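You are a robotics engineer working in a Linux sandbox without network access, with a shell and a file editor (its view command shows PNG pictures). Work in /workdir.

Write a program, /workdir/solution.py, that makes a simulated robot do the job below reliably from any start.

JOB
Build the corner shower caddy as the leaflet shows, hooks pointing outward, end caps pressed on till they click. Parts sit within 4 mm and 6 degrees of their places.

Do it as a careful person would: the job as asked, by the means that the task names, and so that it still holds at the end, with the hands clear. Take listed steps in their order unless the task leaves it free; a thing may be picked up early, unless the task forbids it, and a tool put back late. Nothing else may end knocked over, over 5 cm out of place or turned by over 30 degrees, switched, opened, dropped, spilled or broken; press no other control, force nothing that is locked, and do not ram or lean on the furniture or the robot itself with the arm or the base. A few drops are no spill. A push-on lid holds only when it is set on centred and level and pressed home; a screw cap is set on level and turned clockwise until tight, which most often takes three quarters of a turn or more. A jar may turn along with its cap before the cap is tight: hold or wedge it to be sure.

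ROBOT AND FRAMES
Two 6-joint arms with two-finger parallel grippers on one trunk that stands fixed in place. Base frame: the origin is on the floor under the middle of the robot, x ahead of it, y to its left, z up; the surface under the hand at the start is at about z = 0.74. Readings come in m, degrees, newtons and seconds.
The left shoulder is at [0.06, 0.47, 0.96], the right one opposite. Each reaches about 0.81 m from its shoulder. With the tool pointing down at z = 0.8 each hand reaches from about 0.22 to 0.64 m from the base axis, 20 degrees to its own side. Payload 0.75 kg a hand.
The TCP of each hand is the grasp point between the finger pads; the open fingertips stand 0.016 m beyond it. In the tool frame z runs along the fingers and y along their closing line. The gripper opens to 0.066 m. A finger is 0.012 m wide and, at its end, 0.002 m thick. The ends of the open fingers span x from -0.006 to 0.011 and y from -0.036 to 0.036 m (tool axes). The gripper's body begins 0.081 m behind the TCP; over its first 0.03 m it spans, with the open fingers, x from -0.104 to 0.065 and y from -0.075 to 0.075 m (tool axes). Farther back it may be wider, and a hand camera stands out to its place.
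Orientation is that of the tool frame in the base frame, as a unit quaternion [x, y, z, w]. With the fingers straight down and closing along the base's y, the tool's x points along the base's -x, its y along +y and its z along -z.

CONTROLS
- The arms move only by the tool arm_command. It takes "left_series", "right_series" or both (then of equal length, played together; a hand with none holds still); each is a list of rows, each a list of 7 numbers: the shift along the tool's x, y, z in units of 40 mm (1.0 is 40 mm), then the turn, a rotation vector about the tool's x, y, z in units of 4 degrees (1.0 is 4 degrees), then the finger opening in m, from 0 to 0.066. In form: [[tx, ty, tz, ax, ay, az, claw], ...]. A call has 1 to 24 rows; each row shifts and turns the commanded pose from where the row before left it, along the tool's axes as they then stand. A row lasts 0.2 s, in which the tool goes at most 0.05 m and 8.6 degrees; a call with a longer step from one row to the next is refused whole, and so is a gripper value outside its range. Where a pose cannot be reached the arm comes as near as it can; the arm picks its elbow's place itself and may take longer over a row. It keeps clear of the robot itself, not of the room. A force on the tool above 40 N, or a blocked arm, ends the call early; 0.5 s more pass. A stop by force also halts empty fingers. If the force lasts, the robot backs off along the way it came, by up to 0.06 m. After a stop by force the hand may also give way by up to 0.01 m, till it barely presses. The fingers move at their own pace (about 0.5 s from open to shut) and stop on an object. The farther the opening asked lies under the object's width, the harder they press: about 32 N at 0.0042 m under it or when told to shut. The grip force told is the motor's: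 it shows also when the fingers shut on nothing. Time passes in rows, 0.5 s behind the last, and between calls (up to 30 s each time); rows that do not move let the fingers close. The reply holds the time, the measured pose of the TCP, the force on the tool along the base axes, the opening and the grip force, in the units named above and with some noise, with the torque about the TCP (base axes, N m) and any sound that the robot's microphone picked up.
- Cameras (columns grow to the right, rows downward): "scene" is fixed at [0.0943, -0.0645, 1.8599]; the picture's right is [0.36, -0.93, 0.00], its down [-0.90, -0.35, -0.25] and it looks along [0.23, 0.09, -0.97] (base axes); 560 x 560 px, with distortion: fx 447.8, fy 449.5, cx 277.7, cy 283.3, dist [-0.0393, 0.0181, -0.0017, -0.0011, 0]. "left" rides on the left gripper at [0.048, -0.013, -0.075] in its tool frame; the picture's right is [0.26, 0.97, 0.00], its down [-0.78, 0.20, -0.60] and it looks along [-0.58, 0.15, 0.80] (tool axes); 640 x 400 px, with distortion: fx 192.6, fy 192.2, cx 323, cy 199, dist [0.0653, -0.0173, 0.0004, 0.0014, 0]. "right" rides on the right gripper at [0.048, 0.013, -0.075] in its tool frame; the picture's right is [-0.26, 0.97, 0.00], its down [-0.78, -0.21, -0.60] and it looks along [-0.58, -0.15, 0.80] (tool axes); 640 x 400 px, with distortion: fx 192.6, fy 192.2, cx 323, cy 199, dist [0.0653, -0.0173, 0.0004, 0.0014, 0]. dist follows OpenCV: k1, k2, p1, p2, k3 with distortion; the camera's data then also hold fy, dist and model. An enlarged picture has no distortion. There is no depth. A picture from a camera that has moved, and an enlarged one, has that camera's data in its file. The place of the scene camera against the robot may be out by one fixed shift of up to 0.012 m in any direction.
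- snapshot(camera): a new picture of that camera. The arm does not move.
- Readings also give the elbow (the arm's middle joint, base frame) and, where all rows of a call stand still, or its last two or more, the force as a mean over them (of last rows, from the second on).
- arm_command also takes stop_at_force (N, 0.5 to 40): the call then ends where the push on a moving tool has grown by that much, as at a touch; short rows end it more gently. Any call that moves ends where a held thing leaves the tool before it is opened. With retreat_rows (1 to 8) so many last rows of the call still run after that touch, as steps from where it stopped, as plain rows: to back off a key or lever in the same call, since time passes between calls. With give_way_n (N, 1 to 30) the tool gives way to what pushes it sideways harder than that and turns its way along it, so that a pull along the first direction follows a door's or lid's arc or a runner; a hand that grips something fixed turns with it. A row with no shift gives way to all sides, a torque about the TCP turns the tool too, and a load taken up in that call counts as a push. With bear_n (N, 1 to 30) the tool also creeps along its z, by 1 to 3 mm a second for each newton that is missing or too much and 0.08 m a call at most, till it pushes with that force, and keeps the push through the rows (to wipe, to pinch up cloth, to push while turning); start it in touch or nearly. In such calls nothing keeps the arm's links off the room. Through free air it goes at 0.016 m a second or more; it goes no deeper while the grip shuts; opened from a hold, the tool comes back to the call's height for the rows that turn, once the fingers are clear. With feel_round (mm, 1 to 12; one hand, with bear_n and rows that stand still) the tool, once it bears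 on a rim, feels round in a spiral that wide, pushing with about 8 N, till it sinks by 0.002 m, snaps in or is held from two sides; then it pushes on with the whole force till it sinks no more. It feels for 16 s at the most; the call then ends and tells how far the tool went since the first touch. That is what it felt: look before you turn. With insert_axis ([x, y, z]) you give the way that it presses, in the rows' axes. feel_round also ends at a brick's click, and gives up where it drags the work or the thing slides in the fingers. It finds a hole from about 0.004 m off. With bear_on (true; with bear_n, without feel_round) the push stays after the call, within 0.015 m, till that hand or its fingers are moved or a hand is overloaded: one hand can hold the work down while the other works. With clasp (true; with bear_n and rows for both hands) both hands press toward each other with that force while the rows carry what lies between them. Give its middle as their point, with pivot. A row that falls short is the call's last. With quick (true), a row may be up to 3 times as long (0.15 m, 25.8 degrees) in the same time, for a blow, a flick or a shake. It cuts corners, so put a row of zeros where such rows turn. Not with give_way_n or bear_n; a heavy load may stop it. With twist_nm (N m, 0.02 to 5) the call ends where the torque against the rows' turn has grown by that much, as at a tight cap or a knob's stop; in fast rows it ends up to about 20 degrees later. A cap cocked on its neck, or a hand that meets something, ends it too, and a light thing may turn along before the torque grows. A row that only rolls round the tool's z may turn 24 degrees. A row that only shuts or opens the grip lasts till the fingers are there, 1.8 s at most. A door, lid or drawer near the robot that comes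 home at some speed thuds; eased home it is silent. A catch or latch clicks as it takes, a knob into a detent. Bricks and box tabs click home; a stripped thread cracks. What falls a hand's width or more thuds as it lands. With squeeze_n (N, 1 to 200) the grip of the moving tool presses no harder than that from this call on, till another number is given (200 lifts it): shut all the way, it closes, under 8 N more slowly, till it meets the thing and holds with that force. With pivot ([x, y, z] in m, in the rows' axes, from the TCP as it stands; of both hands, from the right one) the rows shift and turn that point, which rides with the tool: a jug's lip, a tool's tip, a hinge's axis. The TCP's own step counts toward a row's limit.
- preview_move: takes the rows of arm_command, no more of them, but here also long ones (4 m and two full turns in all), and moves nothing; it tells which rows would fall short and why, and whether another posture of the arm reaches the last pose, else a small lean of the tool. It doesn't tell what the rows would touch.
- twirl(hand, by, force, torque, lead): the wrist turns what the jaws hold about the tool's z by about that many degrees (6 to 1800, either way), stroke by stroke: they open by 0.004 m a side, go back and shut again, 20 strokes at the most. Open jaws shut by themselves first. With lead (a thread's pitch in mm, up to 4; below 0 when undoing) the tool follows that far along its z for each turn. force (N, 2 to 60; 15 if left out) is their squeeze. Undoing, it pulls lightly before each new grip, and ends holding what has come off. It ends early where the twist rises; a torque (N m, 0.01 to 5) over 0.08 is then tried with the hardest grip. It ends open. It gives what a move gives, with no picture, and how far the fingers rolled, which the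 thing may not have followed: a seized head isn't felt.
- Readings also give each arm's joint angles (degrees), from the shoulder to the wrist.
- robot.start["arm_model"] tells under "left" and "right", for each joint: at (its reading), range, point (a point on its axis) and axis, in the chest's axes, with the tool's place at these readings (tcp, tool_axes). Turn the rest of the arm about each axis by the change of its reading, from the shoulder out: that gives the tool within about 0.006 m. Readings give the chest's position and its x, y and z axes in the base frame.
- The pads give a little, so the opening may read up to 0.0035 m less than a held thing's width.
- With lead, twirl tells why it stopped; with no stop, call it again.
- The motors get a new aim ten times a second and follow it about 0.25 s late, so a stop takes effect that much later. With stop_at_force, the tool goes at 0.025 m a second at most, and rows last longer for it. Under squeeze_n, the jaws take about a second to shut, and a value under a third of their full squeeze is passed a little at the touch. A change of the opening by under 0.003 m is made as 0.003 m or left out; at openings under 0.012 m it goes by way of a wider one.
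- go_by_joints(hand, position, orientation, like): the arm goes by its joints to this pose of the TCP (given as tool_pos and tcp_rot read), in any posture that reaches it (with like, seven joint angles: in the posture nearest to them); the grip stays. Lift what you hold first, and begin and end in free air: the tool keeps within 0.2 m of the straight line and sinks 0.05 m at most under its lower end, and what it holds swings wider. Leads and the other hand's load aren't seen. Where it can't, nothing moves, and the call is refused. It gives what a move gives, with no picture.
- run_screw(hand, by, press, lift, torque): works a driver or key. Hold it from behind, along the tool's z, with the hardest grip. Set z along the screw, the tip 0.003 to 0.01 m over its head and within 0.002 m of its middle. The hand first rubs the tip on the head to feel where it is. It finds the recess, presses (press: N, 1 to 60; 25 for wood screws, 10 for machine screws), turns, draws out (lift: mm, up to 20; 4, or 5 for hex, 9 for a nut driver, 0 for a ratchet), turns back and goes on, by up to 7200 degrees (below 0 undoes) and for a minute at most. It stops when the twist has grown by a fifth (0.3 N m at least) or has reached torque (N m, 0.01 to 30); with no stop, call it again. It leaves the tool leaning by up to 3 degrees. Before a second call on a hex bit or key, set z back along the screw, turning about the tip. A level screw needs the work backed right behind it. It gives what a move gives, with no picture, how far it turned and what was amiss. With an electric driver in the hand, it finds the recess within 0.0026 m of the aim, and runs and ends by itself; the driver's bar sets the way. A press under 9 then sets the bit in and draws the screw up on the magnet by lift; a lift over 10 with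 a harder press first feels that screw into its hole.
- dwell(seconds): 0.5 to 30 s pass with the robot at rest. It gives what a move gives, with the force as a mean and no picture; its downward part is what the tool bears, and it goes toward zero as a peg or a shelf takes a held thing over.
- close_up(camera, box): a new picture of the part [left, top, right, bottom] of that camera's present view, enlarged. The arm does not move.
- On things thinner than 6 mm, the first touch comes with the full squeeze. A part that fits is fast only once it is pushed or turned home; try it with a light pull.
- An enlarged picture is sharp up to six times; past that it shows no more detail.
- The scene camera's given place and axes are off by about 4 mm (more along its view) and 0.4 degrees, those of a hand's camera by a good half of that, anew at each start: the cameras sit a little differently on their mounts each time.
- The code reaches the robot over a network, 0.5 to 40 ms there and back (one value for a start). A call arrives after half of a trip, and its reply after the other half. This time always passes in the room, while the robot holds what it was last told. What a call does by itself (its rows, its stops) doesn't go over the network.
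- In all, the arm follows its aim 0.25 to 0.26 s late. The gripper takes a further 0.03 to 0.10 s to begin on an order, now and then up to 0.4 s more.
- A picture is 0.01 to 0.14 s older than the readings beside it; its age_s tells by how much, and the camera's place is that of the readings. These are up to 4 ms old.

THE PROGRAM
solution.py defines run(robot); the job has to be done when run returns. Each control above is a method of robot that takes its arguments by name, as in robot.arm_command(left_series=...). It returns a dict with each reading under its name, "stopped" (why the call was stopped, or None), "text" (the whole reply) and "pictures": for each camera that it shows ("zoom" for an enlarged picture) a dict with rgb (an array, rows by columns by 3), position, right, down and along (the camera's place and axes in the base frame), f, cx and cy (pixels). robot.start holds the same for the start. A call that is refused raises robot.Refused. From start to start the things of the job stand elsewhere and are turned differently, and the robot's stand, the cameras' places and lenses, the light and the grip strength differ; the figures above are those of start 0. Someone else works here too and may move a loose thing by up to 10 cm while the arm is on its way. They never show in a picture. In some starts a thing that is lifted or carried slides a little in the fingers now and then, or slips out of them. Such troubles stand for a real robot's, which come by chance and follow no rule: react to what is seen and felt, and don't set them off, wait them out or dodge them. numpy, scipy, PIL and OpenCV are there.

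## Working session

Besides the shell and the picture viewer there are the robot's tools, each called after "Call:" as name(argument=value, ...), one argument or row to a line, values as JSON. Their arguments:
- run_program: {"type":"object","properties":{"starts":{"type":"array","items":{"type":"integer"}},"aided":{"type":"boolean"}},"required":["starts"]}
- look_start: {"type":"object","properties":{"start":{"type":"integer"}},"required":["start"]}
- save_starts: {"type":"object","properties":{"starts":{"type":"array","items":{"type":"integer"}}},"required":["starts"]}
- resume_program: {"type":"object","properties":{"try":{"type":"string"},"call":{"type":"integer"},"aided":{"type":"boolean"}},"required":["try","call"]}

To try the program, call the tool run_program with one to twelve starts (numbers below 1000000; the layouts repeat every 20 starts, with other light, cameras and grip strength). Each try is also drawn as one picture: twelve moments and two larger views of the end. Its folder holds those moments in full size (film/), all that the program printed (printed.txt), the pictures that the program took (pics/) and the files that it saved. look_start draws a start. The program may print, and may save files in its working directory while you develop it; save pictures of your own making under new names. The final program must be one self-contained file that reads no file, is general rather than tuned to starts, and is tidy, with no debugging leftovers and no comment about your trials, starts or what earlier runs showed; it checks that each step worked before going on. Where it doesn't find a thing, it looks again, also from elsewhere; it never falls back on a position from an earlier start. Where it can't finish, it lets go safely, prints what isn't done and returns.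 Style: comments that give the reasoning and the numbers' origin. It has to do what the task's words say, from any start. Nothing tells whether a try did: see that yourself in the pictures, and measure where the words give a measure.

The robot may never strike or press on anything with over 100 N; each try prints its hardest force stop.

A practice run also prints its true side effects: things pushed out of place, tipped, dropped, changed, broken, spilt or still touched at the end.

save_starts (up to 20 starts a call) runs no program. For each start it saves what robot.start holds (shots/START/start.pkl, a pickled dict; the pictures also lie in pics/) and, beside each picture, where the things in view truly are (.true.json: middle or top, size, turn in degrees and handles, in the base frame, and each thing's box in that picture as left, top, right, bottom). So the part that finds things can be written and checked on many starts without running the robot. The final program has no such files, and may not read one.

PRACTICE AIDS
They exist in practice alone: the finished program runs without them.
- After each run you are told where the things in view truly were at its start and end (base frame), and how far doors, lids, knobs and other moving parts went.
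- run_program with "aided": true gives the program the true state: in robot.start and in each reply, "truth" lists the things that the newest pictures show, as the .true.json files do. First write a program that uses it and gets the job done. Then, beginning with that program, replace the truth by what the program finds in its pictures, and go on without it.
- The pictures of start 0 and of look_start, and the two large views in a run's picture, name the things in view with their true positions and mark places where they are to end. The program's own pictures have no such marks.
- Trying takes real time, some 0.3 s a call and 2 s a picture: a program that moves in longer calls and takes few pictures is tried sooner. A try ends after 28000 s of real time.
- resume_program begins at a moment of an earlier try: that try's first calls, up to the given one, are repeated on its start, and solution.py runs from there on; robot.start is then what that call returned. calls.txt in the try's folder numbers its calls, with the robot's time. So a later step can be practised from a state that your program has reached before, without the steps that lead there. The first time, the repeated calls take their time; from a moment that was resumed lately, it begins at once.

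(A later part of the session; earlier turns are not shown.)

View /workdir/runs/043_start314/film.png

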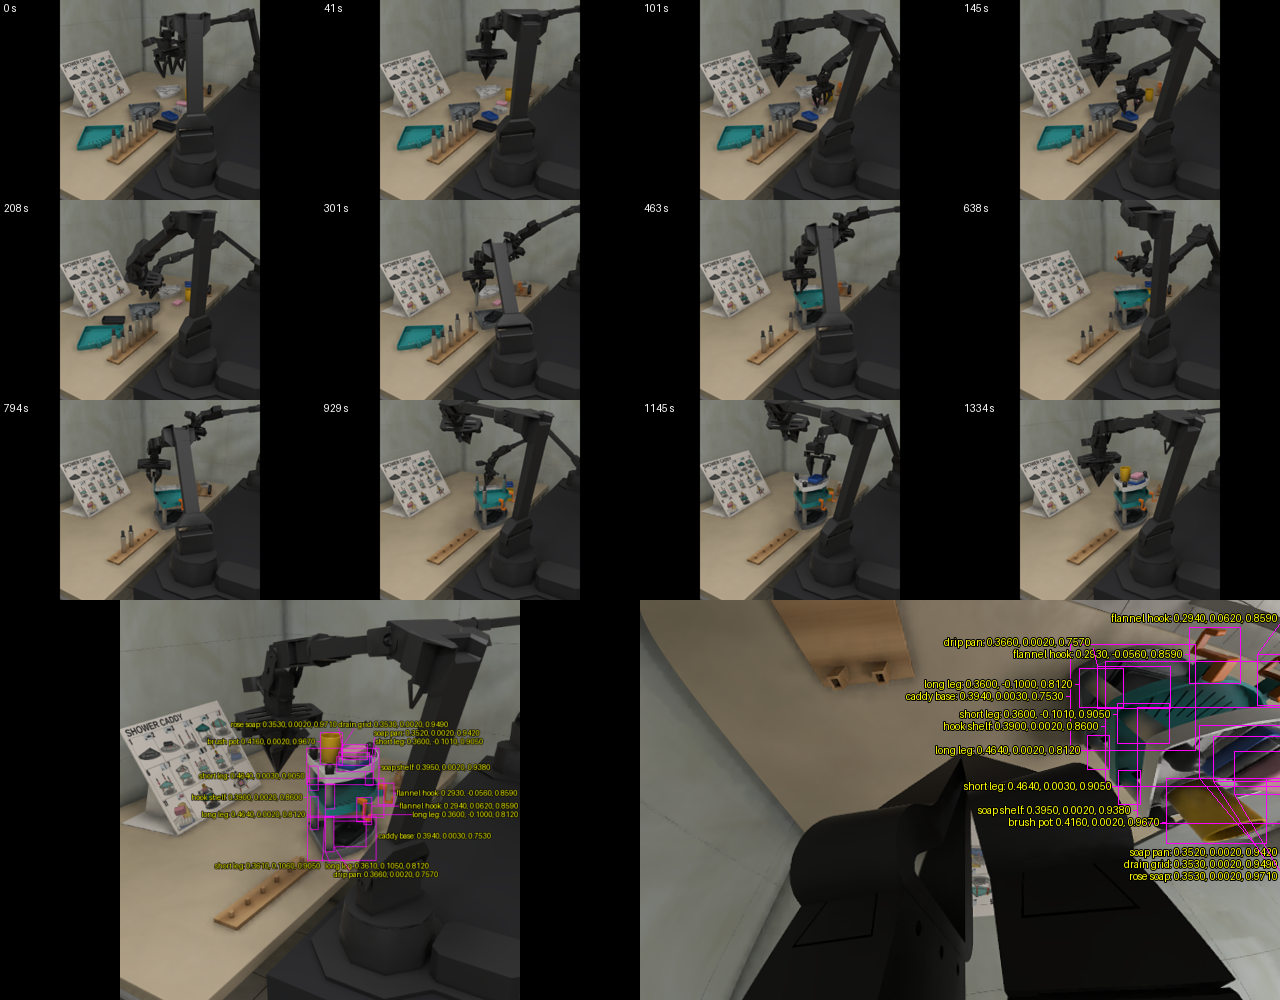

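```bash
cd /workdir && head -5 runs/043_start314/calls.txt | cut -c1-250; grep -n -i "heard\|stopped" runs/043_start31[45]/calls.txt | cut -c1-200 | head; ls runs/043_start314/pics | tail -4; ls runs/043_start314/film
```

```text
1 0.4 s close_up
2 1.0 s close_up
3 4.2 s arm_command
4 4.2 s snapshot
5 6.1 s close_up
869_zoom.json
869_zoom.png
870_zoom.json
870_zoom.png
00_0s.png
01_41s.png
02_101s.png
03_145s.png
04_208s.png
05_301s.png
06_463s.png
07_638s.png
08_794s.png
09_929s.png
10_1145s.png
11_1334s.png
```

Call:
run_program(
  starts=[322,323,324,325,326,327,328,329,330,331,332,333],
)

```text
start 322: the program ran to its end; ended at 1137 s after 721 calls; force stops 0; side effects: none; picture: runs/044_start322/film.png
truly, at the start (base frame, m): caddy base middle [0.605, -0.026, 0.753], turned -97.0 degrees; hook shelf middle [0.628, 0.281, 0.75], turned -110.0 degrees; soap shelf middle [0.598, -0.36, 0.75], turned -77.0 degrees; long leg middle [0.403, 0.447, 0.812], turned -84.0 degrees; short leg middle [0.409, 0.397, 0.797], turned -84.0 degrees; long leg middle [0.42, 0.298, 0.812], turned -84.0 degrees; short leg middle [0.414, 0.348, 0.797], turned -84.0 degrees; long leg middle [0.425, 0.248, 0.812], turned -84.0 degrees; short leg middle [0.43, 0.199, 0.797], turned -84.0 degrees; flannel hook middle [0.416, -0.403, 0.777], turned -77.0 degrees; flannel hook middle [0.429, -0.462, 0.777], turned -77.0 degrees; drip pan middle [0.381, 0.088, 0.751], turned 20.0 degrees; soap pan middle [0.363, -0.055, 0.75], turned -10.0 degrees; drain grid middle [0.444, -0.166, 0.752], turned 20.0 degrees; rose soap middle [0.355, -0.197, 0.75], turned -7.0 degrees; brush pot middle [0.367, -0.272, 0.775], turned -107.0 degrees
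truly, at the end (base frame, m): caddy base middle [0.403, -0.002, 0.753], turned -91.0 degrees; hook shelf middle [0.398, -0.002, 0.86], turned -91.0 degrees; soap shelf middle [0.403, -0.002, 0.938], turned -91.0 degrees; long leg middle [0.368, -0.104, 0.812], turned -59.0 degrees; short leg middle [0.368, -0.103, 0.905], turned -47.0 degrees; long leg middle [0.371, 0.101, 0.812], turned -75.0 degrees; short leg middle [0.371, 0.101, 0.905], turned 164.0 degrees; long leg middle [0.472, -0.003, 0.812], turned -48.0 degrees; short leg middle [0.472, -0.003, 0.905], turned -32.0 degrees; flannel hook middle [0.303, 0.059, 0.859], turned -108.0 degrees; flannel hook middle [0.301, -0.059, 0.859], turned -74.0 degrees; drip pan middle [0.374, -0.002, 0.757], turned -91.0 degrees; soap pan middle [0.362, -0.001, 0.942], turned 89.0 degrees; drain grid middle [0.361, -0.002, 0.949], turned 89.0 degrees; rose soap middle [0.36, -0.001, 0.971], turned 89.0 degrees; brush pot middle [0.423, -0.001, 0.967], turned 1.0 degrees
The caddy is built.

start 323: the program ran to its end; ended at 1350 s after 865 calls; force stops 0; side effects: none; picture: runs/044_start323/film.png
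truly, at the start (base frame, m): caddy base middle [0.573, -0.04, 0.753], turned -87.0 degrees; hook shelf middle [0.569, 0.285, 0.75], turned -84.0 degrees; soap shelf middle [0.585, -0.364, 0.75], turned -86.0 degrees; long leg middle [0.389, 0.417, 0.812], turned -83.0 degrees; short leg middle [0.395, 0.367, 0.797], turned -83.0 degrees; long leg middle [0.406, 0.268, 0.812], turned -83.0 degrees; short leg middle [0.4, 0.318, 0.797], turned -83.0 degrees; long leg middle [0.412, 0.218, 0.812], turned -83.0 degrees; short leg middle [0.418, 0.169, 0.797], turned -83.0 degrees; flannel hook middle [0.41, -0.423, 0.777], turned -107.0 degrees; flannel hook middle [0.392, -0.48, 0.777], turned -107.0 degrees; drip pan middle [0.39, 0.069, 0.751], turned -7.0 degrees; soap pan middle [0.394, -0.018, 0.75], turned 14.0 degrees; drain grid middle [0.362, -0.109, 0.752], turned 0.0 degrees; rose soap middle [0.395, -0.184, 0.75], turned -7.0 degrees; brush pot middle [0.414, -0.302, 0.775], turned -86.0 degrees
truly, at the end (base frame, m): caddy base middle [0.409, -0.003, 0.753], turned -89.0 degrees; hook shelf middle [0.404, -0.003, 0.86], turned -89.0 degrees; soap shelf middle [0.409, -0.002, 0.938], turned -89.0 degrees; long leg middle [0.377, -0.106, 0.812], turned -50.0 degrees; short leg middle [0.377, -0.106, 0.905], turned -44.0 degrees; long leg middle [0.373, 0.099, 0.812], turned -88.0 degrees; short leg middle [0.372, 0.099, 0.905], turned 168.0 degrees; long leg middle [0.478, -0.001, 0.812], turned -33.0 degrees; short leg middle [0.478, -0.001, 0.905], turned -31.0 degrees; flannel hook middle [0.307, 0.053, 0.859], turned -106.0 degrees; flannel hook middle [0.309, -0.064, 0.859], turned -72.0 degrees; drip pan middle [0.38, -0.003, 0.757], turned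 -89.0 degrees; soap pan middle [0.367, -0.003, 0.942], turned 91.0 degrees; drain grid middle [0.367, -0.003, 0.949], turned 92.0 degrees; rose soap middle [0.367, -0.004, 0.971], turned -89.0 degrees; brush pot middle [0.43, -0.003, 0.967], turned 19.0 degrees
Mishap: the soap lies awkwardly in the fingers
Mishap: there is no room to set the soap down
Mishap: there is no room to set the soap down
Mishap: there is no room to set the soap down
Mishap: the fingers missed the base
Mishap: the base is not where it was
Mishap: the left arm stopped in row 6 (left hand): the held thing left the tool; the commanded pose is now the measured one
The caddy is built.

start 324: the program ran to its end; ended at 1146 s after 733 calls; force stops 0; side effects: none; picture: runs/044_start324/film.png
truly, at the start (base frame, m): caddy base middle [0.61, -0.056, 0.753], turned -89.0 degrees; hook shelf middle [0.562, 0.247, 0.75], turned -86.0 degrees; soap shelf middle [0.606, -0.366, 0.75], turned -84.0 degrees; long leg middle [0.389, 0.382, 0.812], turned -86.0 degrees; short leg middle [0.392, 0.332, 0.797], turned -86.0 degrees; long leg middle [0.398, 0.232, 0.812], turned -86.0 degrees; short leg middle [0.395, 0.282, 0.797], turned -86.0 degrees; long leg middle [0.401, 0.182, 0.812], turned -86.0 degrees; short leg middle [0.404, 0.132, 0.797], turned -86.0 degrees; flannel hook middle [0.393, -0.413, 0.777], turned -86.0 degrees; flannel hook middle [0.396, -0.473, 0.777], turned -86.0 degrees; drip pan middle [0.398, 0.052, 0.751], turned 1.0 degrees; soap pan middle [0.371, -0.031, 0.75], turned 12.0 degrees; drain grid middle [0.405, -0.116, 0.752], turned -6.0 degrees; rose soap middle [0.437, -0.19, 0.75], turned -8.0 degrees; brush pot middle [0.356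, -0.287, 0.775], turned -82.0 degrees
truly, at the end (base frame, m): caddy base middle [0.411, -0.053, 0.753], turned -92.0 degrees; hook shelf middle [0.406, -0.052, 0.86], turned -92.0 degrees; soap shelf middle [0.411, -0.052, 0.938], turned -92.0 degrees; long leg middle [0.374, -0.154, 0.812], turned -60.0 degrees; short leg middle [0.374, -0.155, 0.905], turned -46.0 degrees; long leg middle [0.38, 0.051, 0.812], turned -75.0 degrees; short leg middle [0.38, 0.051, 0.905], turned 179.0 degrees; long leg middle [0.48, -0.055, 0.812], turned -150.0 degrees; short leg middle [0.48, -0.055, 0.905], turned -17.0 degrees; flannel hook middle [0.312, 0.01, 0.859], turned -109.0 degrees; flannel hook middle [0.308, -0.108, 0.859], turned -75.0 degrees; drip pan middle [0.382, -0.053, 0.757], turned -91.0 degrees; soap pan middle [0.369, -0.051, 0.942], turned 88.0 degrees; drain grid middle [0.369, -0.05, 0.949], turned -92.0 degrees; rose soap middle [0.369, -0.05, 0.971], turned -92.0 degrees; brush pot middle [0.43, -0.054, 0.967], turned -143.0 degrees
The caddy is built.

start 325: the program ran to its end; ended at 1117 s after 713 calls; force stops 0; side effects: none; picture: runs/044_start325/film.png
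truly, at the start (base frame, m): caddy base middle [0.607, -0.011, 0.753], turned -83.0 degrees; hook shelf middle [0.561, 0.307, 0.75], turned -99.0 degrees; soap shelf middle [0.587, -0.374, 0.75], turned -95.0 degrees; long leg middle [0.364, 0.417, 0.812], turned -85.0 degrees; short leg middle [0.368, 0.367, 0.797], turned -85.0 degrees; long leg middle [0.377, 0.267, 0.812], turned -85.0 degrees; short leg middle [0.372, 0.317, 0.797], turned -85.0 degrees; long leg middle [0.381, 0.217, 0.812], turned -85.0 degrees; short leg middle [0.385, 0.168, 0.797], turned -85.0 degrees; flannel hook middle [0.39, -0.38, 0.777], turned -79.0 degrees; flannel hook middle [0.402, -0.439, 0.777], turned -79.0 degrees; drip pan middle [0.376, 0.081, 0.751], turned -8.0 degrees; soap pan middle [0.397, -0.01, 0.75], turned -7.0 degrees; drain grid middle [0.362, -0.111, 0.752], turned 13.0 degrees; rose soap middle [0.35, -0.195, 0.75], turned -18.0 degrees; brush pot middle [0.405, -0.266, 0.775], turned -87.0 degrees
truly, at the end (base frame, m): caddy base middle [0.4, -0.013, 0.753], turned -91.0 degrees; hook shelf middle [0.396, -0.013, 0.86], turned -91.0 degrees; soap shelf middle [0.4, -0.013, 0.938], turned -91.0 degrees; long leg middle [0.364, -0.115, 0.812], turned -61.0 degrees; short leg middle [0.365, -0.115, 0.905], turned -48.0 degrees; long leg middle [0.368, 0.09, 0.812], turned -75.0 degrees; short leg middle [0.368, 0.091, 0.905], turned 179.0 degrees; long leg middle [0.469, -0.015, 0.812], turned -47.0 degrees; short leg middle [0.469, -0.014, 0.905], turned -15.0 degrees; flannel hook middle [0.301, 0.048, 0.859], turned -108.0 degrees; flannel hook middle [0.298, -0.07, 0.859], turned -74.0 degrees; drip pan middle [0.371, -0.013, 0.757], turned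 -91.0 degrees; soap pan middle [0.36, -0.012, 0.942], turned 89.0 degrees; drain grid middle [0.359, -0.011, 0.949], turned 89.0 degrees; rose soap middle [0.359, -0.012, 0.971], turned 88.0 degrees; brush pot middle [0.42, -0.015, 0.967], turned 4.0 degrees
Mishap: the drain grid has moved
The caddy is built.

start 326: the program ran to its end; ended at 1146 s after 737 calls; force stops 0; side effects: none; picture: runs/044_start326/film.png
truly, at the start (base frame, m): caddy base middle [0.614, -0.029, 0.753], turned -84.0 degrees; hook shelf middle [0.578, 0.289, 0.75], turned -64.0 degrees; soap shelf middle [0.597, -0.367, 0.75], turned -97.0 degrees; long leg middle [0.357, 0.426, 0.812], turned -83.0 degrees; short leg middle [0.363, 0.376, 0.797], turned -83.0 degrees; long leg middle [0.375, 0.277, 0.812], turned -83.0 degrees; short leg middle [0.369, 0.327, 0.797], turned -83.0 degrees; long leg middle [0.381, 0.227, 0.812], turned -83.0 degrees; short leg middle [0.387, 0.178, 0.797], turned -83.0 degrees; flannel hook middle [0.416, -0.428, 0.777], turned -101.0 degrees; flannel hook middle [0.404, -0.486, 0.777], turned -101.0 degrees; drip pan middle [0.39, 0.073, 0.751], turned -12.0 degrees; soap pan middle [0.422, -0.012, 0.75], turned 2.0 degrees; drain grid middle [0.409, -0.097, 0.752], turned -16.0 degrees; rose soap middle [0.434, -0.168, 0.75], turned 3.0 degrees; brush pot middle [0.439, -0.273, 0.775], turned -65.0 degrees
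truly, at the end (base frame, m): caddy base middle [0.413, -0.005, 0.753], turned -92.0 degrees; hook shelf middle [0.408, -0.004, 0.86], turned -92.0 degrees; soap shelf middle [0.413, -0.004, 0.938], turned -92.0 degrees; long leg middle [0.375, -0.106, 0.812], turned -61.0 degrees; short leg middle [0.375, -0.106, 0.905], turned -46.0 degrees; long leg middle [0.383, 0.099, 0.812], turned -76.0 degrees; short leg middle [0.383, 0.099, 0.905], turned 179.0 degrees; long leg middle [0.482, -0.007, 0.812], turned -48.0 degrees; short leg middle [0.483, -0.007, 0.905], turned -17.0 degrees; flannel hook middle [0.314, 0.058, 0.859], turned -109.0 degrees; flannel hook middle [0.31, -0.06, 0.859], turned -75.0 degrees; drip pan middle [0.385, -0.004, 0.757], turned -92.0 degrees; soap pan middle [0.372, -0.002, 0.942], turned 88.0 degrees; drain grid middle [0.372, -0.003, 0.949], turned -92.0 degrees; rose soap middle [0.373, -0.003, 0.971], turned 88.0 degrees; brush pot middle [0.434, -0.004, 0.967], turned -111.0 degrees
The caddy is built.

start 327: the program ran to its end; ended at 1073 s after 678 calls; force stops 0; side effects: none; picture: runs/044_start327/film.png
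truly, at the start (base frame, m): caddy base middle [0.607, -0.017, 0.753], turned -95.0 degrees; hook shelf middle [0.588, 0.323, 0.75], turned -102.0 degrees; soap shelf middle [0.582, -0.325, 0.75], turned -96.0 degrees; long leg middle [0.39, 0.388, 0.812], turned -82.0 degrees; short leg middle [0.397, 0.338, 0.797], turned -82.0 degrees; long leg middle [0.41, 0.239, 0.812], turned -82.0 degrees; short leg middle [0.404, 0.289, 0.797], turned -82.0 degrees; long leg middle [0.417, 0.19, 0.812], turned -82.0 degrees; short leg middle [0.424, 0.14, 0.797], turned -82.0 degrees; flannel hook middle [0.41, -0.42, 0.777], turned -75.0 degrees; flannel hook middle [0.425, -0.478, 0.777], turned -75.0 degrees; drip pan middle [0.363, 0.063, 0.751], turned 1.0 degrees; soap pan middle [0.384, -0.014, 0.75], turned -1.0 degrees; drain grid middle [0.417, -0.104, 0.752], turned 12.0 degrees; rose soap middle [0.366, -0.18, 0.75], turned -25.0 degrees; brush pot middle [0.427, -0.292, 0.775], turned -85.0 degrees
truly, at the end (base frame, m): caddy base middle [0.397, -0.032, 0.753], turned -92.0 degrees; hook shelf middle [0.393, -0.032, 0.86], turned -92.0 degrees; soap shelf middle [0.398, -0.032, 0.938], turned -92.0 degrees; long leg middle [0.361, -0.133, 0.812], turned -60.0 degrees; short leg middle [0.361, -0.134, 0.905], turned 134.0 degrees; long leg middle [0.367, 0.072, 0.812], turned -75.0 degrees; short leg middle [0.366, 0.072, 0.905], turned 179.0 degrees; long leg middle [0.467, -0.034, 0.812], turned -152.0 degrees; short leg middle [0.467, -0.034, 0.905], turned -31.0 degrees; flannel hook middle [0.298, 0.03, 0.859], turned -109.0 degrees; flannel hook middle [0.295, -0.088, 0.859], turned -75.0 degrees; drip pan middle [0.368, -0.031, 0.757], turned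 -92.0 degrees; soap pan middle [0.356, -0.031, 0.942], turned 88.0 degrees; drain grid middle [0.357, -0.031, 0.949], turned -92.0 degrees; rose soap middle [0.357, -0.032, 0.971], turned 87.0 degrees; brush pot middle [0.419, -0.031, 0.967], turned -133.0 degrees
Mishap: the end cap is not where it was
The caddy is built.

start 328: the program ran to its end; ended at 1059 s after 689 calls; force stops 0; side effects: none; picture: runs/044_start328/film.png
truly, at the start (base frame, m): caddy base middle [0.553, -0.003, 0.753], turned -92.0 degrees; hook shelf middle [0.559, 0.288, 0.75], turned -101.0 degrees; soap shelf middle [0.568, -0.322, 0.75], turned -81.0 degrees; long leg middle [0.394, 0.424, 0.812], turned -93.0 degrees; short leg middle [0.391, 0.374, 0.797], turned -93.0 degrees; long leg middle [0.385, 0.275, 0.812], turned -93.0 degrees; short leg middle [0.388, 0.325, 0.797], turned -93.0 degrees; long leg middle [0.383, 0.225, 0.812], turned -93.0 degrees; short leg middle [0.38, 0.175, 0.797], turned -93.0 degrees; flannel hook middle [0.402, -0.417, 0.777], turned -98.0 degrees; flannel hook middle [0.394, -0.477, 0.777], turned -98.0 degrees; drip pan middle [0.37, 0.103, 0.751], turned 6.0 degrees; soap pan middle [0.375, -0.022, 0.75], turned 15.0 degrees; drain grid middle [0.361, -0.12, 0.752], turned -1.0 degrees; rose soap middle [0.353, -0.191, 0.75], turned 22.0 degrees; brush pot middle [0.348, -0.273, 0.775], turned -109.0 degrees
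truly, at the end (base frame, m): caddy base middle [0.403, -0.012, 0.753], turned -92.0 degrees; hook shelf middle [0.398, -0.012, 0.86], turned -92.0 degrees; soap shelf middle [0.403, -0.011, 0.938], turned -92.0 degrees; long leg middle [0.366, -0.113, 0.812], turned -74.0 degrees; short leg middle [0.366, -0.113, 0.905], turned -62.0 degrees; long leg middle [0.372, 0.092, 0.812], turned -75.0 degrees; short leg middle [0.372, 0.092, 0.905], turned 163.0 degrees; long leg middle [0.472, -0.014, 0.812], turned -47.0 degrees; short leg middle [0.472, -0.014, 0.905], turned -32.0 degrees; flannel hook middle [0.304, 0.05, 0.859], turned -109.0 degrees; flannel hook middle [0.3, -0.068, 0.859], turned -75.0 degrees; drip pan middle [0.374, -0.011, 0.757], turned -92.0 degrees; soap pan middle [0.362, -0.01, 0.942], turned 88.0 degrees; drain grid middle [0.362, -0.011, 0.949], turned -92.0 degrees; rose soap middle [0.362, -0.011, 0.971], turned -92.0 degrees; brush pot middle [0.422, -0.011, 0.967], turned -173.0 degrees
Mishap: the base is not where it was
The caddy is built.

start 329: the program ran to its end; ended at 1094 s after 697 calls; force stops 0; side effects: none; picture: runs/044_start329/film.png
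truly, at the start (base frame, m): caddy base middle [0.564, -0.019, 0.753], turned -83.0 degrees; hook shelf middle [0.605, 0.289, 0.75], turned -83.0 degrees; soap shelf middle [0.618, -0.333, 0.75], turned -76.0 degrees; long leg middle [0.428, 0.414, 0.812], turned -91.0 degrees; short leg middle [0.427, 0.364, 0.797], turned -91.0 degrees; long leg middle [0.426, 0.264, 0.812], turned -91.0 degrees; short leg middle [0.427, 0.314, 0.797], turned -91.0 degrees; long leg middle [0.426, 0.214, 0.812], turned -91.0 degrees; short leg middle [0.425, 0.164, 0.797], turned -91.0 degrees; flannel hook middle [0.405, -0.432, 0.777], turned -81.0 degrees; flannel hook middle [0.415, -0.491, 0.777], turned -81.0 degrees; drip pan middle [0.378, 0.079, 0.751], turned 21.0 degrees; soap pan middle [0.365, -0.027, 0.75], turned -1.0 degrees; drain grid middle [0.379, -0.108, 0.752], turned -3.0 degrees; rose soap middle [0.403, -0.178, 0.75], turned 15.0 degrees; brush pot middle [0.387, -0.303, 0.775], turned -112.0 degrees
truly, at the end (base frame, m): caddy base middle [0.41, -0.012, 0.753], turned -92.0 degrees; hook shelf middle [0.405, -0.011, 0.86], turned -92.0 degrees; soap shelf middle [0.41, -0.011, 0.938], turned -92.0 degrees; long leg middle [0.373, -0.113, 0.812], turned -60.0 degrees; short leg middle [0.373, -0.113, 0.905], turned -76.0 degrees; long leg middle [0.379, 0.092, 0.812], turned -77.0 degrees; short leg middle [0.379, 0.092, 0.905], turned 179.0 degrees; long leg middle [0.479, -0.014, 0.812], turned -47.0 degrees; short leg middle [0.479, -0.013, 0.905], turned -33.0 degrees; flannel hook middle [0.311, 0.051, 0.859], turned -109.0 degrees; flannel hook middle [0.307, -0.067, 0.859], turned -75.0 degrees; drip pan middle [0.381, -0.011, 0.757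], turned -92.0 degrees; soap pan middle [0.368, -0.009, 0.942], turned -92.0 degrees; drain grid middle [0.369, -0.009, 0.949], turned 88.0 degrees; rose soap middle [0.368, -0.008, 0.971], turned 88.0 degrees; brush pot middle [0.432, -0.012, 0.967], turned -173.0 degrees
The caddy is built.

start 330: the program ran to its end; ended at 1153 s after 740 calls; force stops 0; side effects: none; picture: runs/044_start330/film.png
truly, at the start (base frame, m): caddy base middle [0.599, -0.023, 0.753], turned -81.0 degrees; hook shelf middle [0.577, 0.265, 0.75], turned -90.0 degrees; soap shelf middle [0.568, -0.325, 0.75], turned -100.0 degrees; long leg middle [0.382, 0.4, 0.812], turned -93.0 degrees; short leg middle [0.38, 0.35, 0.797], turned -93.0 degrees; long leg middle [0.374, 0.25, 0.812], turned -93.0 degrees; short leg middle [0.377, 0.3, 0.797], turned -93.0 degrees; long leg middle [0.372, 0.2, 0.812], turned -93.0 degrees; short leg middle [0.369, 0.15, 0.797], turned -93.0 degrees; flannel hook middle [0.384, -0.416, 0.777], turned -85.0 degrees; flannel hook middle [0.389, -0.476, 0.777], turned -85.0 degrees; drip pan middle [0.403, 0.068, 0.751], turned 13.0 degrees; soap pan middle [0.389, -0.047, 0.75], turned -23.0 degrees; drain grid middle [0.386, -0.133, 0.752], turned 0.0 degrees; rose soap middle [0.339, -0.194, 0.75], turned 0.0 degrees; brush pot middle [0.351, -0.285, 0.775], turned -91.0 degrees
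truly, at the end (base frame, m): caddy base middle [0.394, -0.032, 0.753], turned -89.0 degrees; hook shelf middle [0.39, -0.032, 0.86], turned -89.0 degrees; soap shelf middle [0.394, -0.032, 0.938], turned -89.0 degrees; long leg middle [0.361, -0.135, 0.812], turned -60.0 degrees; short leg middle [0.362, -0.135, 0.905], turned -43.0 degrees; long leg middle [0.359, 0.07, 0.812], turned -84.0 degrees; short leg middle [0.359, 0.07, 0.905], turned 149.0 degrees; long leg middle [0.464, -0.031, 0.812], turned -46.0 degrees; short leg middle [0.464, -0.031, 0.905], turned -30.0 degrees; flannel hook middle [0.293, 0.026, 0.859], turned -106.0 degrees; flannel hook middle [0.294, -0.092, 0.859], turned -72.0 degrees; drip pan middle [0.365, -0.033, 0.757], turned -89.0 degrees; soap pan middle [0.352, -0.031, 0.942], turned 90.0 degrees; drain grid middle [0.351, -0.032, 0.949], turned 89.0 degrees; rose soap middle [0.351, -0.032, 0.971], turned -91.0 degrees; brush pot middle [0.415, -0.031, 0.967], turned -8.0 degrees
The caddy is built.

start 331: the program ran to its end; ended at 1238 s after 779 calls; force stops 0; side effects: none; picture: runs/044_start331/film.png
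truly, at the start (base frame, m): caddy base middle [0.603, -0.041, 0.753], turned -91.0 degrees; hook shelf middle [0.587, 0.301, 0.75], turned -114.0 degrees; soap shelf middle [0.617, -0.363, 0.75], turned -92.0 degrees; long leg middle [0.366, 0.38, 0.812], turned -90.0 degrees; short leg middle [0.366, 0.33, 0.797], turned -90.0 degrees; long leg middle [0.365, 0.23, 0.812], turned -90.0 degrees; short leg middle [0.365, 0.28, 0.797], turned -90.0 degrees; long leg middle [0.365, 0.18, 0.812], turned -90.0 degrees; short leg middle [0.365, 0.13, 0.797], turned -90.0 degrees; flannel hook middle [0.414, -0.43, 0.777], turned -96.0 degrees; flannel hook middle [0.407, -0.489, 0.777], turned -96.0 degrees; drip pan middle [0.377, 0.054, 0.751], turned 2.0 degrees; soap pan middle [0.39, -0.022, 0.75], turned 0.0 degrees; drain grid middle [0.425, -0.108, 0.752], turned 13.0 degrees; rose soap middle [0.43, -0.197, 0.75], turned 7.0 degrees; brush pot middle [0.34, -0.203, 0.775], turned -100.0 degrees
truly, at the end (base frame, m): caddy base middle [0.399, -0.049, 0.753], turned -91.0 degrees; hook shelf middle [0.395, -0.049, 0.86], turned -91.0 degrees; soap shelf middle [0.399, -0.048, 0.938], turned -91.0 degrees; long leg middle [0.364, -0.151, 0.812], turned -61.0 degrees; short leg middle [0.364, -0.15, 0.905], turned 149.0 degrees; long leg middle [0.367, 0.054, 0.812], turned -75.0 degrees; short leg middle [0.366, 0.054, 0.905], turned 165.0 degrees; long leg middle [0.468, -0.05, 0.812], turned 149.0 degrees; short leg middle [0.468, -0.05, 0.905], turned -31.0 degrees; flannel hook middle [0.299, 0.011, 0.859], turned -108.0 degrees; flannel hook middle [0.298, -0.107, 0.859], turned -74.0 degrees; drip pan middle [0.37, -0.048, 0.757], turned 89.0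 degrees; soap pan middle [0.357, -0.047, 0.942], turned 89.0 degrees; drain grid middle [0.357, -0.046, 0.949], turned -91.0 degrees; rose soap middle [0.356, -0.047, 0.971], turned -91.0 degrees; brush pot middle [0.42, -0.048, 0.967], turned 175.0 degrees
The caddy is built.

start 332: the program ran to its end; ended at 1198 s after 756 calls; force stops 0; side effects: none; picture: runs/044_start332/film.png
truly, at the start (base frame, m): caddy base middle [0.605, -0.046, 0.753], turned -85.0 degrees; hook shelf middle [0.607, 0.319, 0.75], turned -100.0 degrees; soap shelf middle [0.621, -0.347, 0.75], turned -67.0 degrees; long leg middle [0.388, 0.408, 0.812], turned -82.0 degrees; short leg middle [0.395, 0.359, 0.797], turned -82.0 degrees; long leg middle [0.409, 0.26, 0.812], turned -82.0 degrees; short leg middle [0.402, 0.309, 0.797], turned -82.0 degrees; long leg middle [0.417, 0.21, 0.812], turned -82.0 degrees; short leg middle [0.424, 0.161, 0.797], turned -82.0 degrees; flannel hook middle [0.422, -0.429, 0.777], turned -91.0 degrees; flannel hook middle [0.421, -0.489, 0.777], turned -91.0 degrees; drip pan middle [0.408, 0.08, 0.751], turned 10.0 degrees; soap pan middle [0.441, -0.016, 0.75], turned 11.0 degrees; drain grid middle [0.444, -0.102, 0.752], turned 11.0 degrees; rose soap middle [0.351, -0.174, 0.75], turned 22.0 degrees; brush pot middle [0.401, -0.312, 0.775], turned -56.0 degrees
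truly, at the end (base frame, m): caddy base middle [0.403, -0.01, 0.753], turned -92.0 degrees; hook shelf middle [0.399, -0.01, 0.86], turned -92.0 degrees; soap shelf middle [0.404, -0.01, 0.938], turned -92.0 degrees; long leg middle [0.366, -0.112, 0.812], turned -61.0 degrees; short leg middle [0.365, -0.111, 0.905], turned 147.0 degrees; long leg middle [0.373, 0.094, 0.812], turned -76.0 degrees; short leg middle [0.373, 0.094, 0.905], turned 178.0 degrees; long leg middle [0.472, -0.013, 0.812], turned -47.0 degrees; short leg middle [0.473, -0.013, 0.905], turned -32.0 degrees; flannel hook middle [0.304, 0.052, 0.859], turned -109.0 degrees; flannel hook middle [0.3, -0.066, 0.859], turned -75.0 degrees; drip pan middle [0.374, -0.01, 0.757], turned -92.0 degrees; soap pan middle [0.363, -0.008, 0.942], turned 88.0 degrees; drain grid middle [0.364, -0.007, 0.949], turned 88.0 degrees; rose soap middle [0.363, -0.008, 0.971], turned 88.0 degrees; brush pot middle [0.423, -0.01, 0.967], turned 61.0 degrees
The caddy is built.

start 333: the program ran to its end; ended at 1135 s after 709 calls; force stops 0; side effects: none; picture: runs/044_start333/film.png
truly, at the start (base frame, m): caddy base middle [0.583, -0.02, 0.753], turned -84.0 degrees; hook shelf middle [0.629, 0.305, 0.75], turned -95.0 degrees; soap shelf middle [0.581, -0.326, 0.75], turned -81.0 degrees; long leg middle [0.39, 0.422, 0.812], turned -82.0 degrees; short leg middle [0.397, 0.373, 0.797], turned -82.0 degrees; long leg middle [0.412, 0.274, 0.812], turned -82.0 degrees; short leg middle [0.405, 0.323, 0.797], turned -82.0 degrees; long leg middle [0.419, 0.225, 0.812], turned -82.0 degrees; short leg middle [0.427, 0.175, 0.797], turned -82.0 degrees; flannel hook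 middle [0.398, -0.402, 0.777], turned -80.0 degrees; flannel hook middle [0.408, -0.461, 0.777], turned -80.0 degrees; drip pan middle [0.377, 0.084, 0.751], turned 21.0 degrees; soap pan middle [0.41, -0.023, 0.75], turned 1.0 degrees; drain grid middle [0.37, -0.1, 0.752], turned 3.0 degrees; rose soap middle [0.407, -0.178, 0.75], turned 13.0 degrees; brush pot middle [0.362, -0.263, 0.775], turned -70.0 degrees
truly, at the end (base frame, m): caddy base middle [0.408, -0.007, 0.753], turned -92.0 degrees; hook shelf middle [0.403, -0.007, 0.86], turned -92.0 degrees; soap shelf middle [0.407, -0.007, 0.938], turned -93.0 degrees; long leg middle [0.37, -0.108, 0.812], turned -61.0 degrees; short leg middle [0.369, -0.108, 0.905], turned 149.0 degrees; long leg middle [0.378, 0.096, 0.812], turned -75.0 degrees; short leg middle [0.378, 0.097, 0.905], turned 178.0 degrees; long leg middle [0.477, -0.01, 0.812], turned -49.0 degrees; short leg middle [0.476, -0.01, 0.905], turned -17.0 degrees; flannel hook middle [0.31, 0.055, 0.859], turned -109.0 degrees; flannel hook middle [0.305, -0.062, 0.859], turned -75.0 degrees; drip pan middle [0.38, -0.007, 0.757], turned 88.0 degrees; soap pan middle [0.365, -0.005, 0.942], turned 87.0 degrees; drain grid middle [0.365, -0.006, 0.949], turned 87.0 degrees; rose soap middle [0.366, -0.006, 0.971], turned 87.0 degrees; brush pot middle [0.427, -0.009, 0.967], turned 27.0 degrees
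Mishap: the fingers met something on their way to the base
The caddy is built.
```

View /workdir/runs/044_start323/film.png

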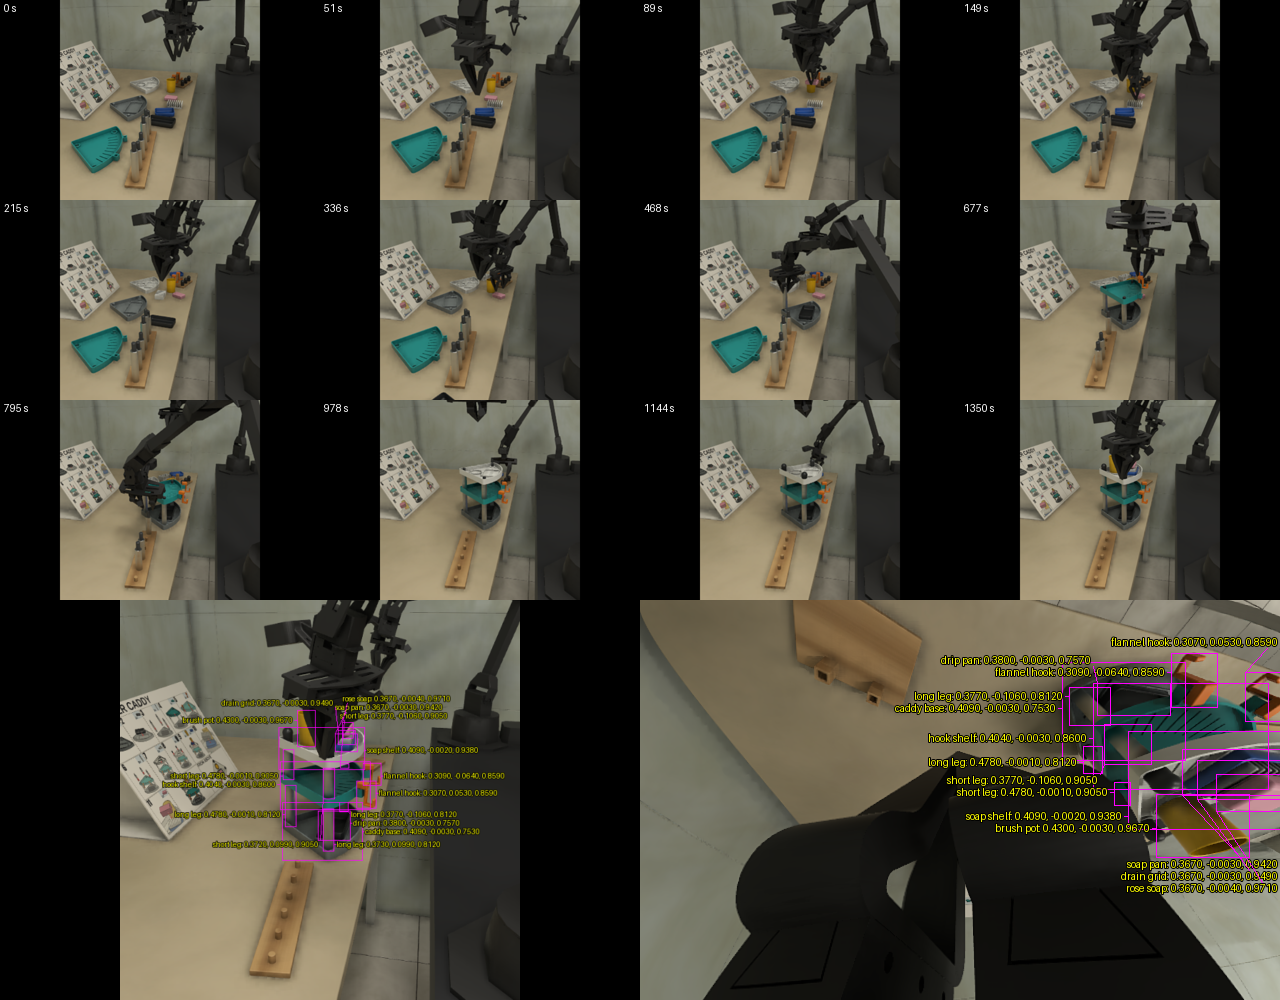

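```bash
cd /workdir && cat > /tmp/ends.py <<'E'
import numpy as np
# start: base x,y,yaw ; drip ; soap pan ; grid ; soap ; pot  (mm, as told after the runs)
D={314:(394,3,-90,366,2,352,2,353,2,353,2,416,2),315:(402,-14,-92,374,-14,361,-12,363,-12,362,-12,422,-14),
316:(407,0,-87,378,-1,366,-1,365,-1,365,-2,429,2),317:(404,-41,-92,375,-41,362,-39,362,-40,361,-39,424,-40),
318:(408,-9,-91,379,-8,367,-9,367,-8,368,-8,428,-8),319:(406,-4,-91,378,-4,364,-2,365,-3,365,-3,425,-4),
320:(393,0,-91,365,-1,352,1,353,1,353,1,414,1),321:(416,-23,-90,387,-23,374,-21,374,-22,376,-23,436,-22),
322:(403,-2,-91,374,-2,362,-1,361,-2,360,-1,423,-1),323:(409,-3,-89,380,-3,367,-3,367,-3,367,-4,430,-3),
324:(411,-53,-92,382,-53,369,-51,369,-50,369,-50,430,-54),325:(400,-13,-91,371,-13,360,-12,359,-11,359,-12,420,-15),
326:(413,-5,-92,385,-4,372,-2,372,-3,373,-3,434,-4),327:(397,-32,-92,368,-31,356,-31,357,-31,357,-32,419,-31),
328:(403,-12,-92,374,-11,362,-10,362,-11,362,-11,422,-11),329:(410,-12,-92,381,-11,368,-9,369,-9,368,-8,432,-12),
330:(394,-32,-89,365,-33,352,-31,351,-32,351,-32,415,-31),331:(399,-49,-91,370,-48,357,-47,357,-46,356,-47,420,-48),
332:(403,-10,-92,374,-10,363,-8,364,-7,363,-8,423,-10),333:(408,-7,-92,380,-7,365,-5,365,-6,366,-6,427,-9)}
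R=[]
for s,d in D.items():
    a=np.radians(d[2]+90);M=np.array([[np.cos(a),np.sin(a)],[-np.sin(a),np.cos(a)]])
    R.append((np.reshape(d[3:],(-1,2))-d[:2])@M.T)
R=np.array(R);np.set_printoptions(precision=1,suppress=True)
print('mean',R.mean(0).ravel())
nom=np.array([[-28.5,0],[-41.5,0],[-41.5,0],[-41.5,0],[20.5,0]])
E=np.linalg.norm(R-nom,axis=-1);print('max',E.max(0),'rms',np.sqrt((E**2).mean(0)))
E
python3 /tmp/ends.py; sed -n 1,260p runs/044_start323/calls.txt | awk '{printf "%s:%s:%s ",$1,$2,substr($4,1,3)}' | fold -w 220 | head -30
```

```text
mean [-28.7  -0.4 -41.5   0.7 -41.3   0.5 -41.3   0.3  20.4   0.6]
max [1.6 2.1 2.9 2.6 2.3] rms [0.9 1.3 1.5 1.5 1.6]
1:0.4:clo 2:1.1:clo 3:4.5:arm 4:4.5:sna 5:5.6:clo 6:9.8:arm 7:9.8:sna 8:11.6:clo 9:13.1:clo 10:17.0:arm 11:17.0:sna 12:18.8:clo 13:20.4:clo 14:26.9:arm 15:29.2:arm 16:29.3:sna 17:30.4:clo 18:33.3:arm 19:33.3:sna 20:39.8:
arm 21:39.8:sna 22:40.8:clo 23:44.8:arm 24:44.8:sna 25:47.5:clo 26:51.2:arm 27:51.2:sna 28:52.9:clo 29:56.0:arm 30:56.1:sna 31:57.0:clo 32:60.4:arm 33:60.4:sna 34:60.6:clo 35:65.6:arm 36:68.4:arm 37:68.4:clo 38:70.2:arm 
39:72.0:arm 40:73.7:arm 41:75.0:arm 42:76.2:arm 43:77.7:arm 44:79.2:arm 45:81.7:arm 46:83.4:arm 47:85.0:arm 48:87.3:arm 49:89.0:arm 50:91.5:arm 51:93.3:arm 52:94.6:arm 53:101.0:arm 54:102.1:arm 55:102.2:clo 56:104.0:arm 
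57:105.7:arm 58:107.4:arm 59:108.4:arm 60:109.3:arm 61:110.2:arm 62:111.6:arm 63:113.5:arm 64:116.1:arm 65:116.2:sna 66:116.9:clo 67:123.2:arm 68:123.2:clo 69:125.0:arm 70:126.8:arm 71:128.5:arm 72:129.8:arm 73:131.5:arm
 74:134.5:arm 75:134.5:clo 76:136.3:arm 77:138.0:arm 78:139.2:arm 79:140.1:arm 80:141.0:arm 81:143.0:arm 82:144.7:arm 83:148.6:arm 84:148.6:clo 85:151.6:arm 86:153.3:arm 87:154.4:arm 88:156.1:arm 89:161.5:arm 90:162.5:ar
m 91:162.5:clo 92:165.6:arm 93:167.3:arm 94:169.0:arm 95:170.0:arm 96:170.9:arm 97:171.8:arm 98:173.8:arm 99:175.5:arm 100:179.9:arm 101:180.0:clo 102:181.8:arm 103:183.5:arm 104:185.2:arm 105:187.0:arm 106:188.7:arm 107
:190.4:arm 108:191.6:arm 109:192.7:arm 110:198.6:arm 111:200.1:arm 112:200.1:clo 113:201.9:arm 114:203.7:arm 115:205.4:arm 116:206.3:arm 117:207.2:arm 118:208.2:arm 119:209.7:arm 120:211.6:arm 121:215.1:arm 122:218.3:arm
 123:218.4:clo 124:220.2:arm 125:221.9:arm 126:223.6:arm 127:225.4:arm 128:226.7:arm 129:228.3:arm 130:234.1:arm 131:236.4:arm 132:236.4:clo 133:238.2:arm 134:239.9:arm 135:240.9:arm 136:241.8:arm 137:242.7:arm 138:243.9
:arm 139:245.6:arm 140:251.0:arm 141:254.4:arm 142:254.4:clo 143:257.6:arm 144:259.3:arm 145:260.4:arm 146:261.5:arm 147:262.7:arm 148:263.8:arm 149:265.5:arm 150:267.3:arm 151:268.7:arm 152:268.7:clo 153:269.4:clo 154:2
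71.9:arm 155:273.6:arm 156:276.0:arm 157:276.0:sna 158:277.8:clo 159:282.4:arm 160:285.2:arm 161:285.2:clo 162:288.3:arm 163:290.0:arm 164:291.2:arm 165:292.3:arm 166:297.6:arm 167:297.6:clo 168:300.7:arm 169:302.4:arm 1
70:304.2:arm 171:305.1:arm 172:306.0:arm 173:307.0:arm 174:308.9:arm 175:310.5:arm 176:317.5:arm 177:318.5:arm 178:318.5:clo 179:320.3:arm 180:322.0:arm 181:323.3:arm 182:324.4:arm 183:325.8:arm 184:325.9:clo 185:327.6:a
rm 186:329.4:arm 187:330.4:arm 188:331.3:arm 189:332.2:arm 190:334.2:arm 191:336.2:arm 192:340.4:arm 193:345.5:arm 194:345.5:clo 195:348.3:arm 196:350.0:arm 197:351.1:arm 198:352.3:arm 199:353.2:arm 200:358.6:arm 201:359
.5:arm 202:360.6:arm 203:361.7:arm 204:362.7:arm 205:364.2:arm 206:365.9:arm 207:366.0:clo 208:366.0:clo 209:369.8:arm 210:373.9:arm 211:374.0:clo 212:375.9:arm 213:377.6:arm 214:379.3:arm 215:380.5:arm 216:381.6:arm 217
:382.5:arm 218:385.4:arm 219:386.6:arm 220:387.7:arm 221:388.6:arm 222:389.8:arm 223:391.8:arm 224:391.8:clo 225:391.8:clo 226:396.8:arm 227:396.8:clo 228:398.6:arm 229:400.3:arm 230:402.1:arm 231:403.8:arm 232:405.5:arm
 233:407.2:arm 234:408.6:arm 235:409.7:arm 236:411.4:arm 237:417.8:arm 238:420.4:arm 239:420.4:clo 240:420.4:clo 241:422.5:arm 242:424.2:arm 243:424.2:clo 244:424.2:clo 245:426.3:arm 246:428.0:arm 247:429.8:arm 248:431.5
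:arm 249:431.5:clo 250:431.5:clo 251:432.8:arm 252:433.8:arm 253:434.7:arm 254:435.6:arm 255:436.8:arm 256:438.3:arm 257:438.3:clo 258:438.3:clo 259:442.4:arm 260:442.4:clo 
```

```bash
cd /workdir && cat build.py; ls dev; sed -n 1,140p dev/dev.py 2>/dev/null | cut -c1-200; cat dev/why.py | head -50
```

```text
import sys;sys.path.insert(0,'/workdir/dev')
import harness
text=harness.source()
if sys.argv[1:]==['final']:
    text=''.join(l for l in text.splitlines(True) if not l.rstrip().endswith('#D'))
    assert 'dev.' not in text
    compile(text,'solution.py','exec');open('/workdir/solution.py','w').write(text)
else:
    compile(text,'x','exec');open('/workdir/dev/frozen.py','w').write(text);open('/workdir/solution.py','w').write(open('/workdir/dev/wrapper.py').read())
P.json
__pycache__
ba.py
cal.py
ex.py
frozen.py
harness.py
hookfit.py
hyper.py
kin_tmp.py
kinfit.py
lay.py
mock.py
old_vision.py
oldfix.py
patch.py
patch_drops.py
patch_preview.py
plot.py
pshapes.py
rd.py
rect.py
res.sh
s1_geom.py
s2_parts.py
s3_vision.py
s4_arm.py
s5_world.py
s6_task.py
seq.py
slips.py
stats.py
sub.py
t_arm.py
t_arm2.py
talias.py
tcal.py
tcheck.py
tdrop.py
tend.py
tgrid.py
tgrid2.py
tlook.py
tmask.py
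tmove.py
tpair.py
tpan.py
treach.py
trel.py
tseek.py
tshape.py
tsurvey.py
ttop.py
why.py
wrapper.py
import sys,glob;sys.path.insert(0,'/workdir/dev')
import harness,numpy as np
m=harness.load();globals().update(m.__dict__)
def last(run,tag='step'): return m.dev.unsnap(sorted(glob.glob(f'/workdir/runs/{run}*/v/*{tag}*.pkl'))[-1],None)
def why(b,thing,T0,arms=None):
    ob=b.obstacles(without=thing)
    for arm in arms or b.arms:
        for h in holds(thing):
            for t in thing.likenesses[:2]:
                T=T0@t@h.tool
                if arm.ease(T)>-18: print(arm.side[0],h.text,round(yaw_of(t)),'ease',round(arm.ease(T)),round(arm.ease(lifted(T,45))),arm.joints_for(T).round(),'gap',round(min(room(ob,apply(lifted(T,u),finger_cloud(h.opening))) for u in (0,25)),1),round(room(ob,apply(T,HAND_CLOUD)),1))
```

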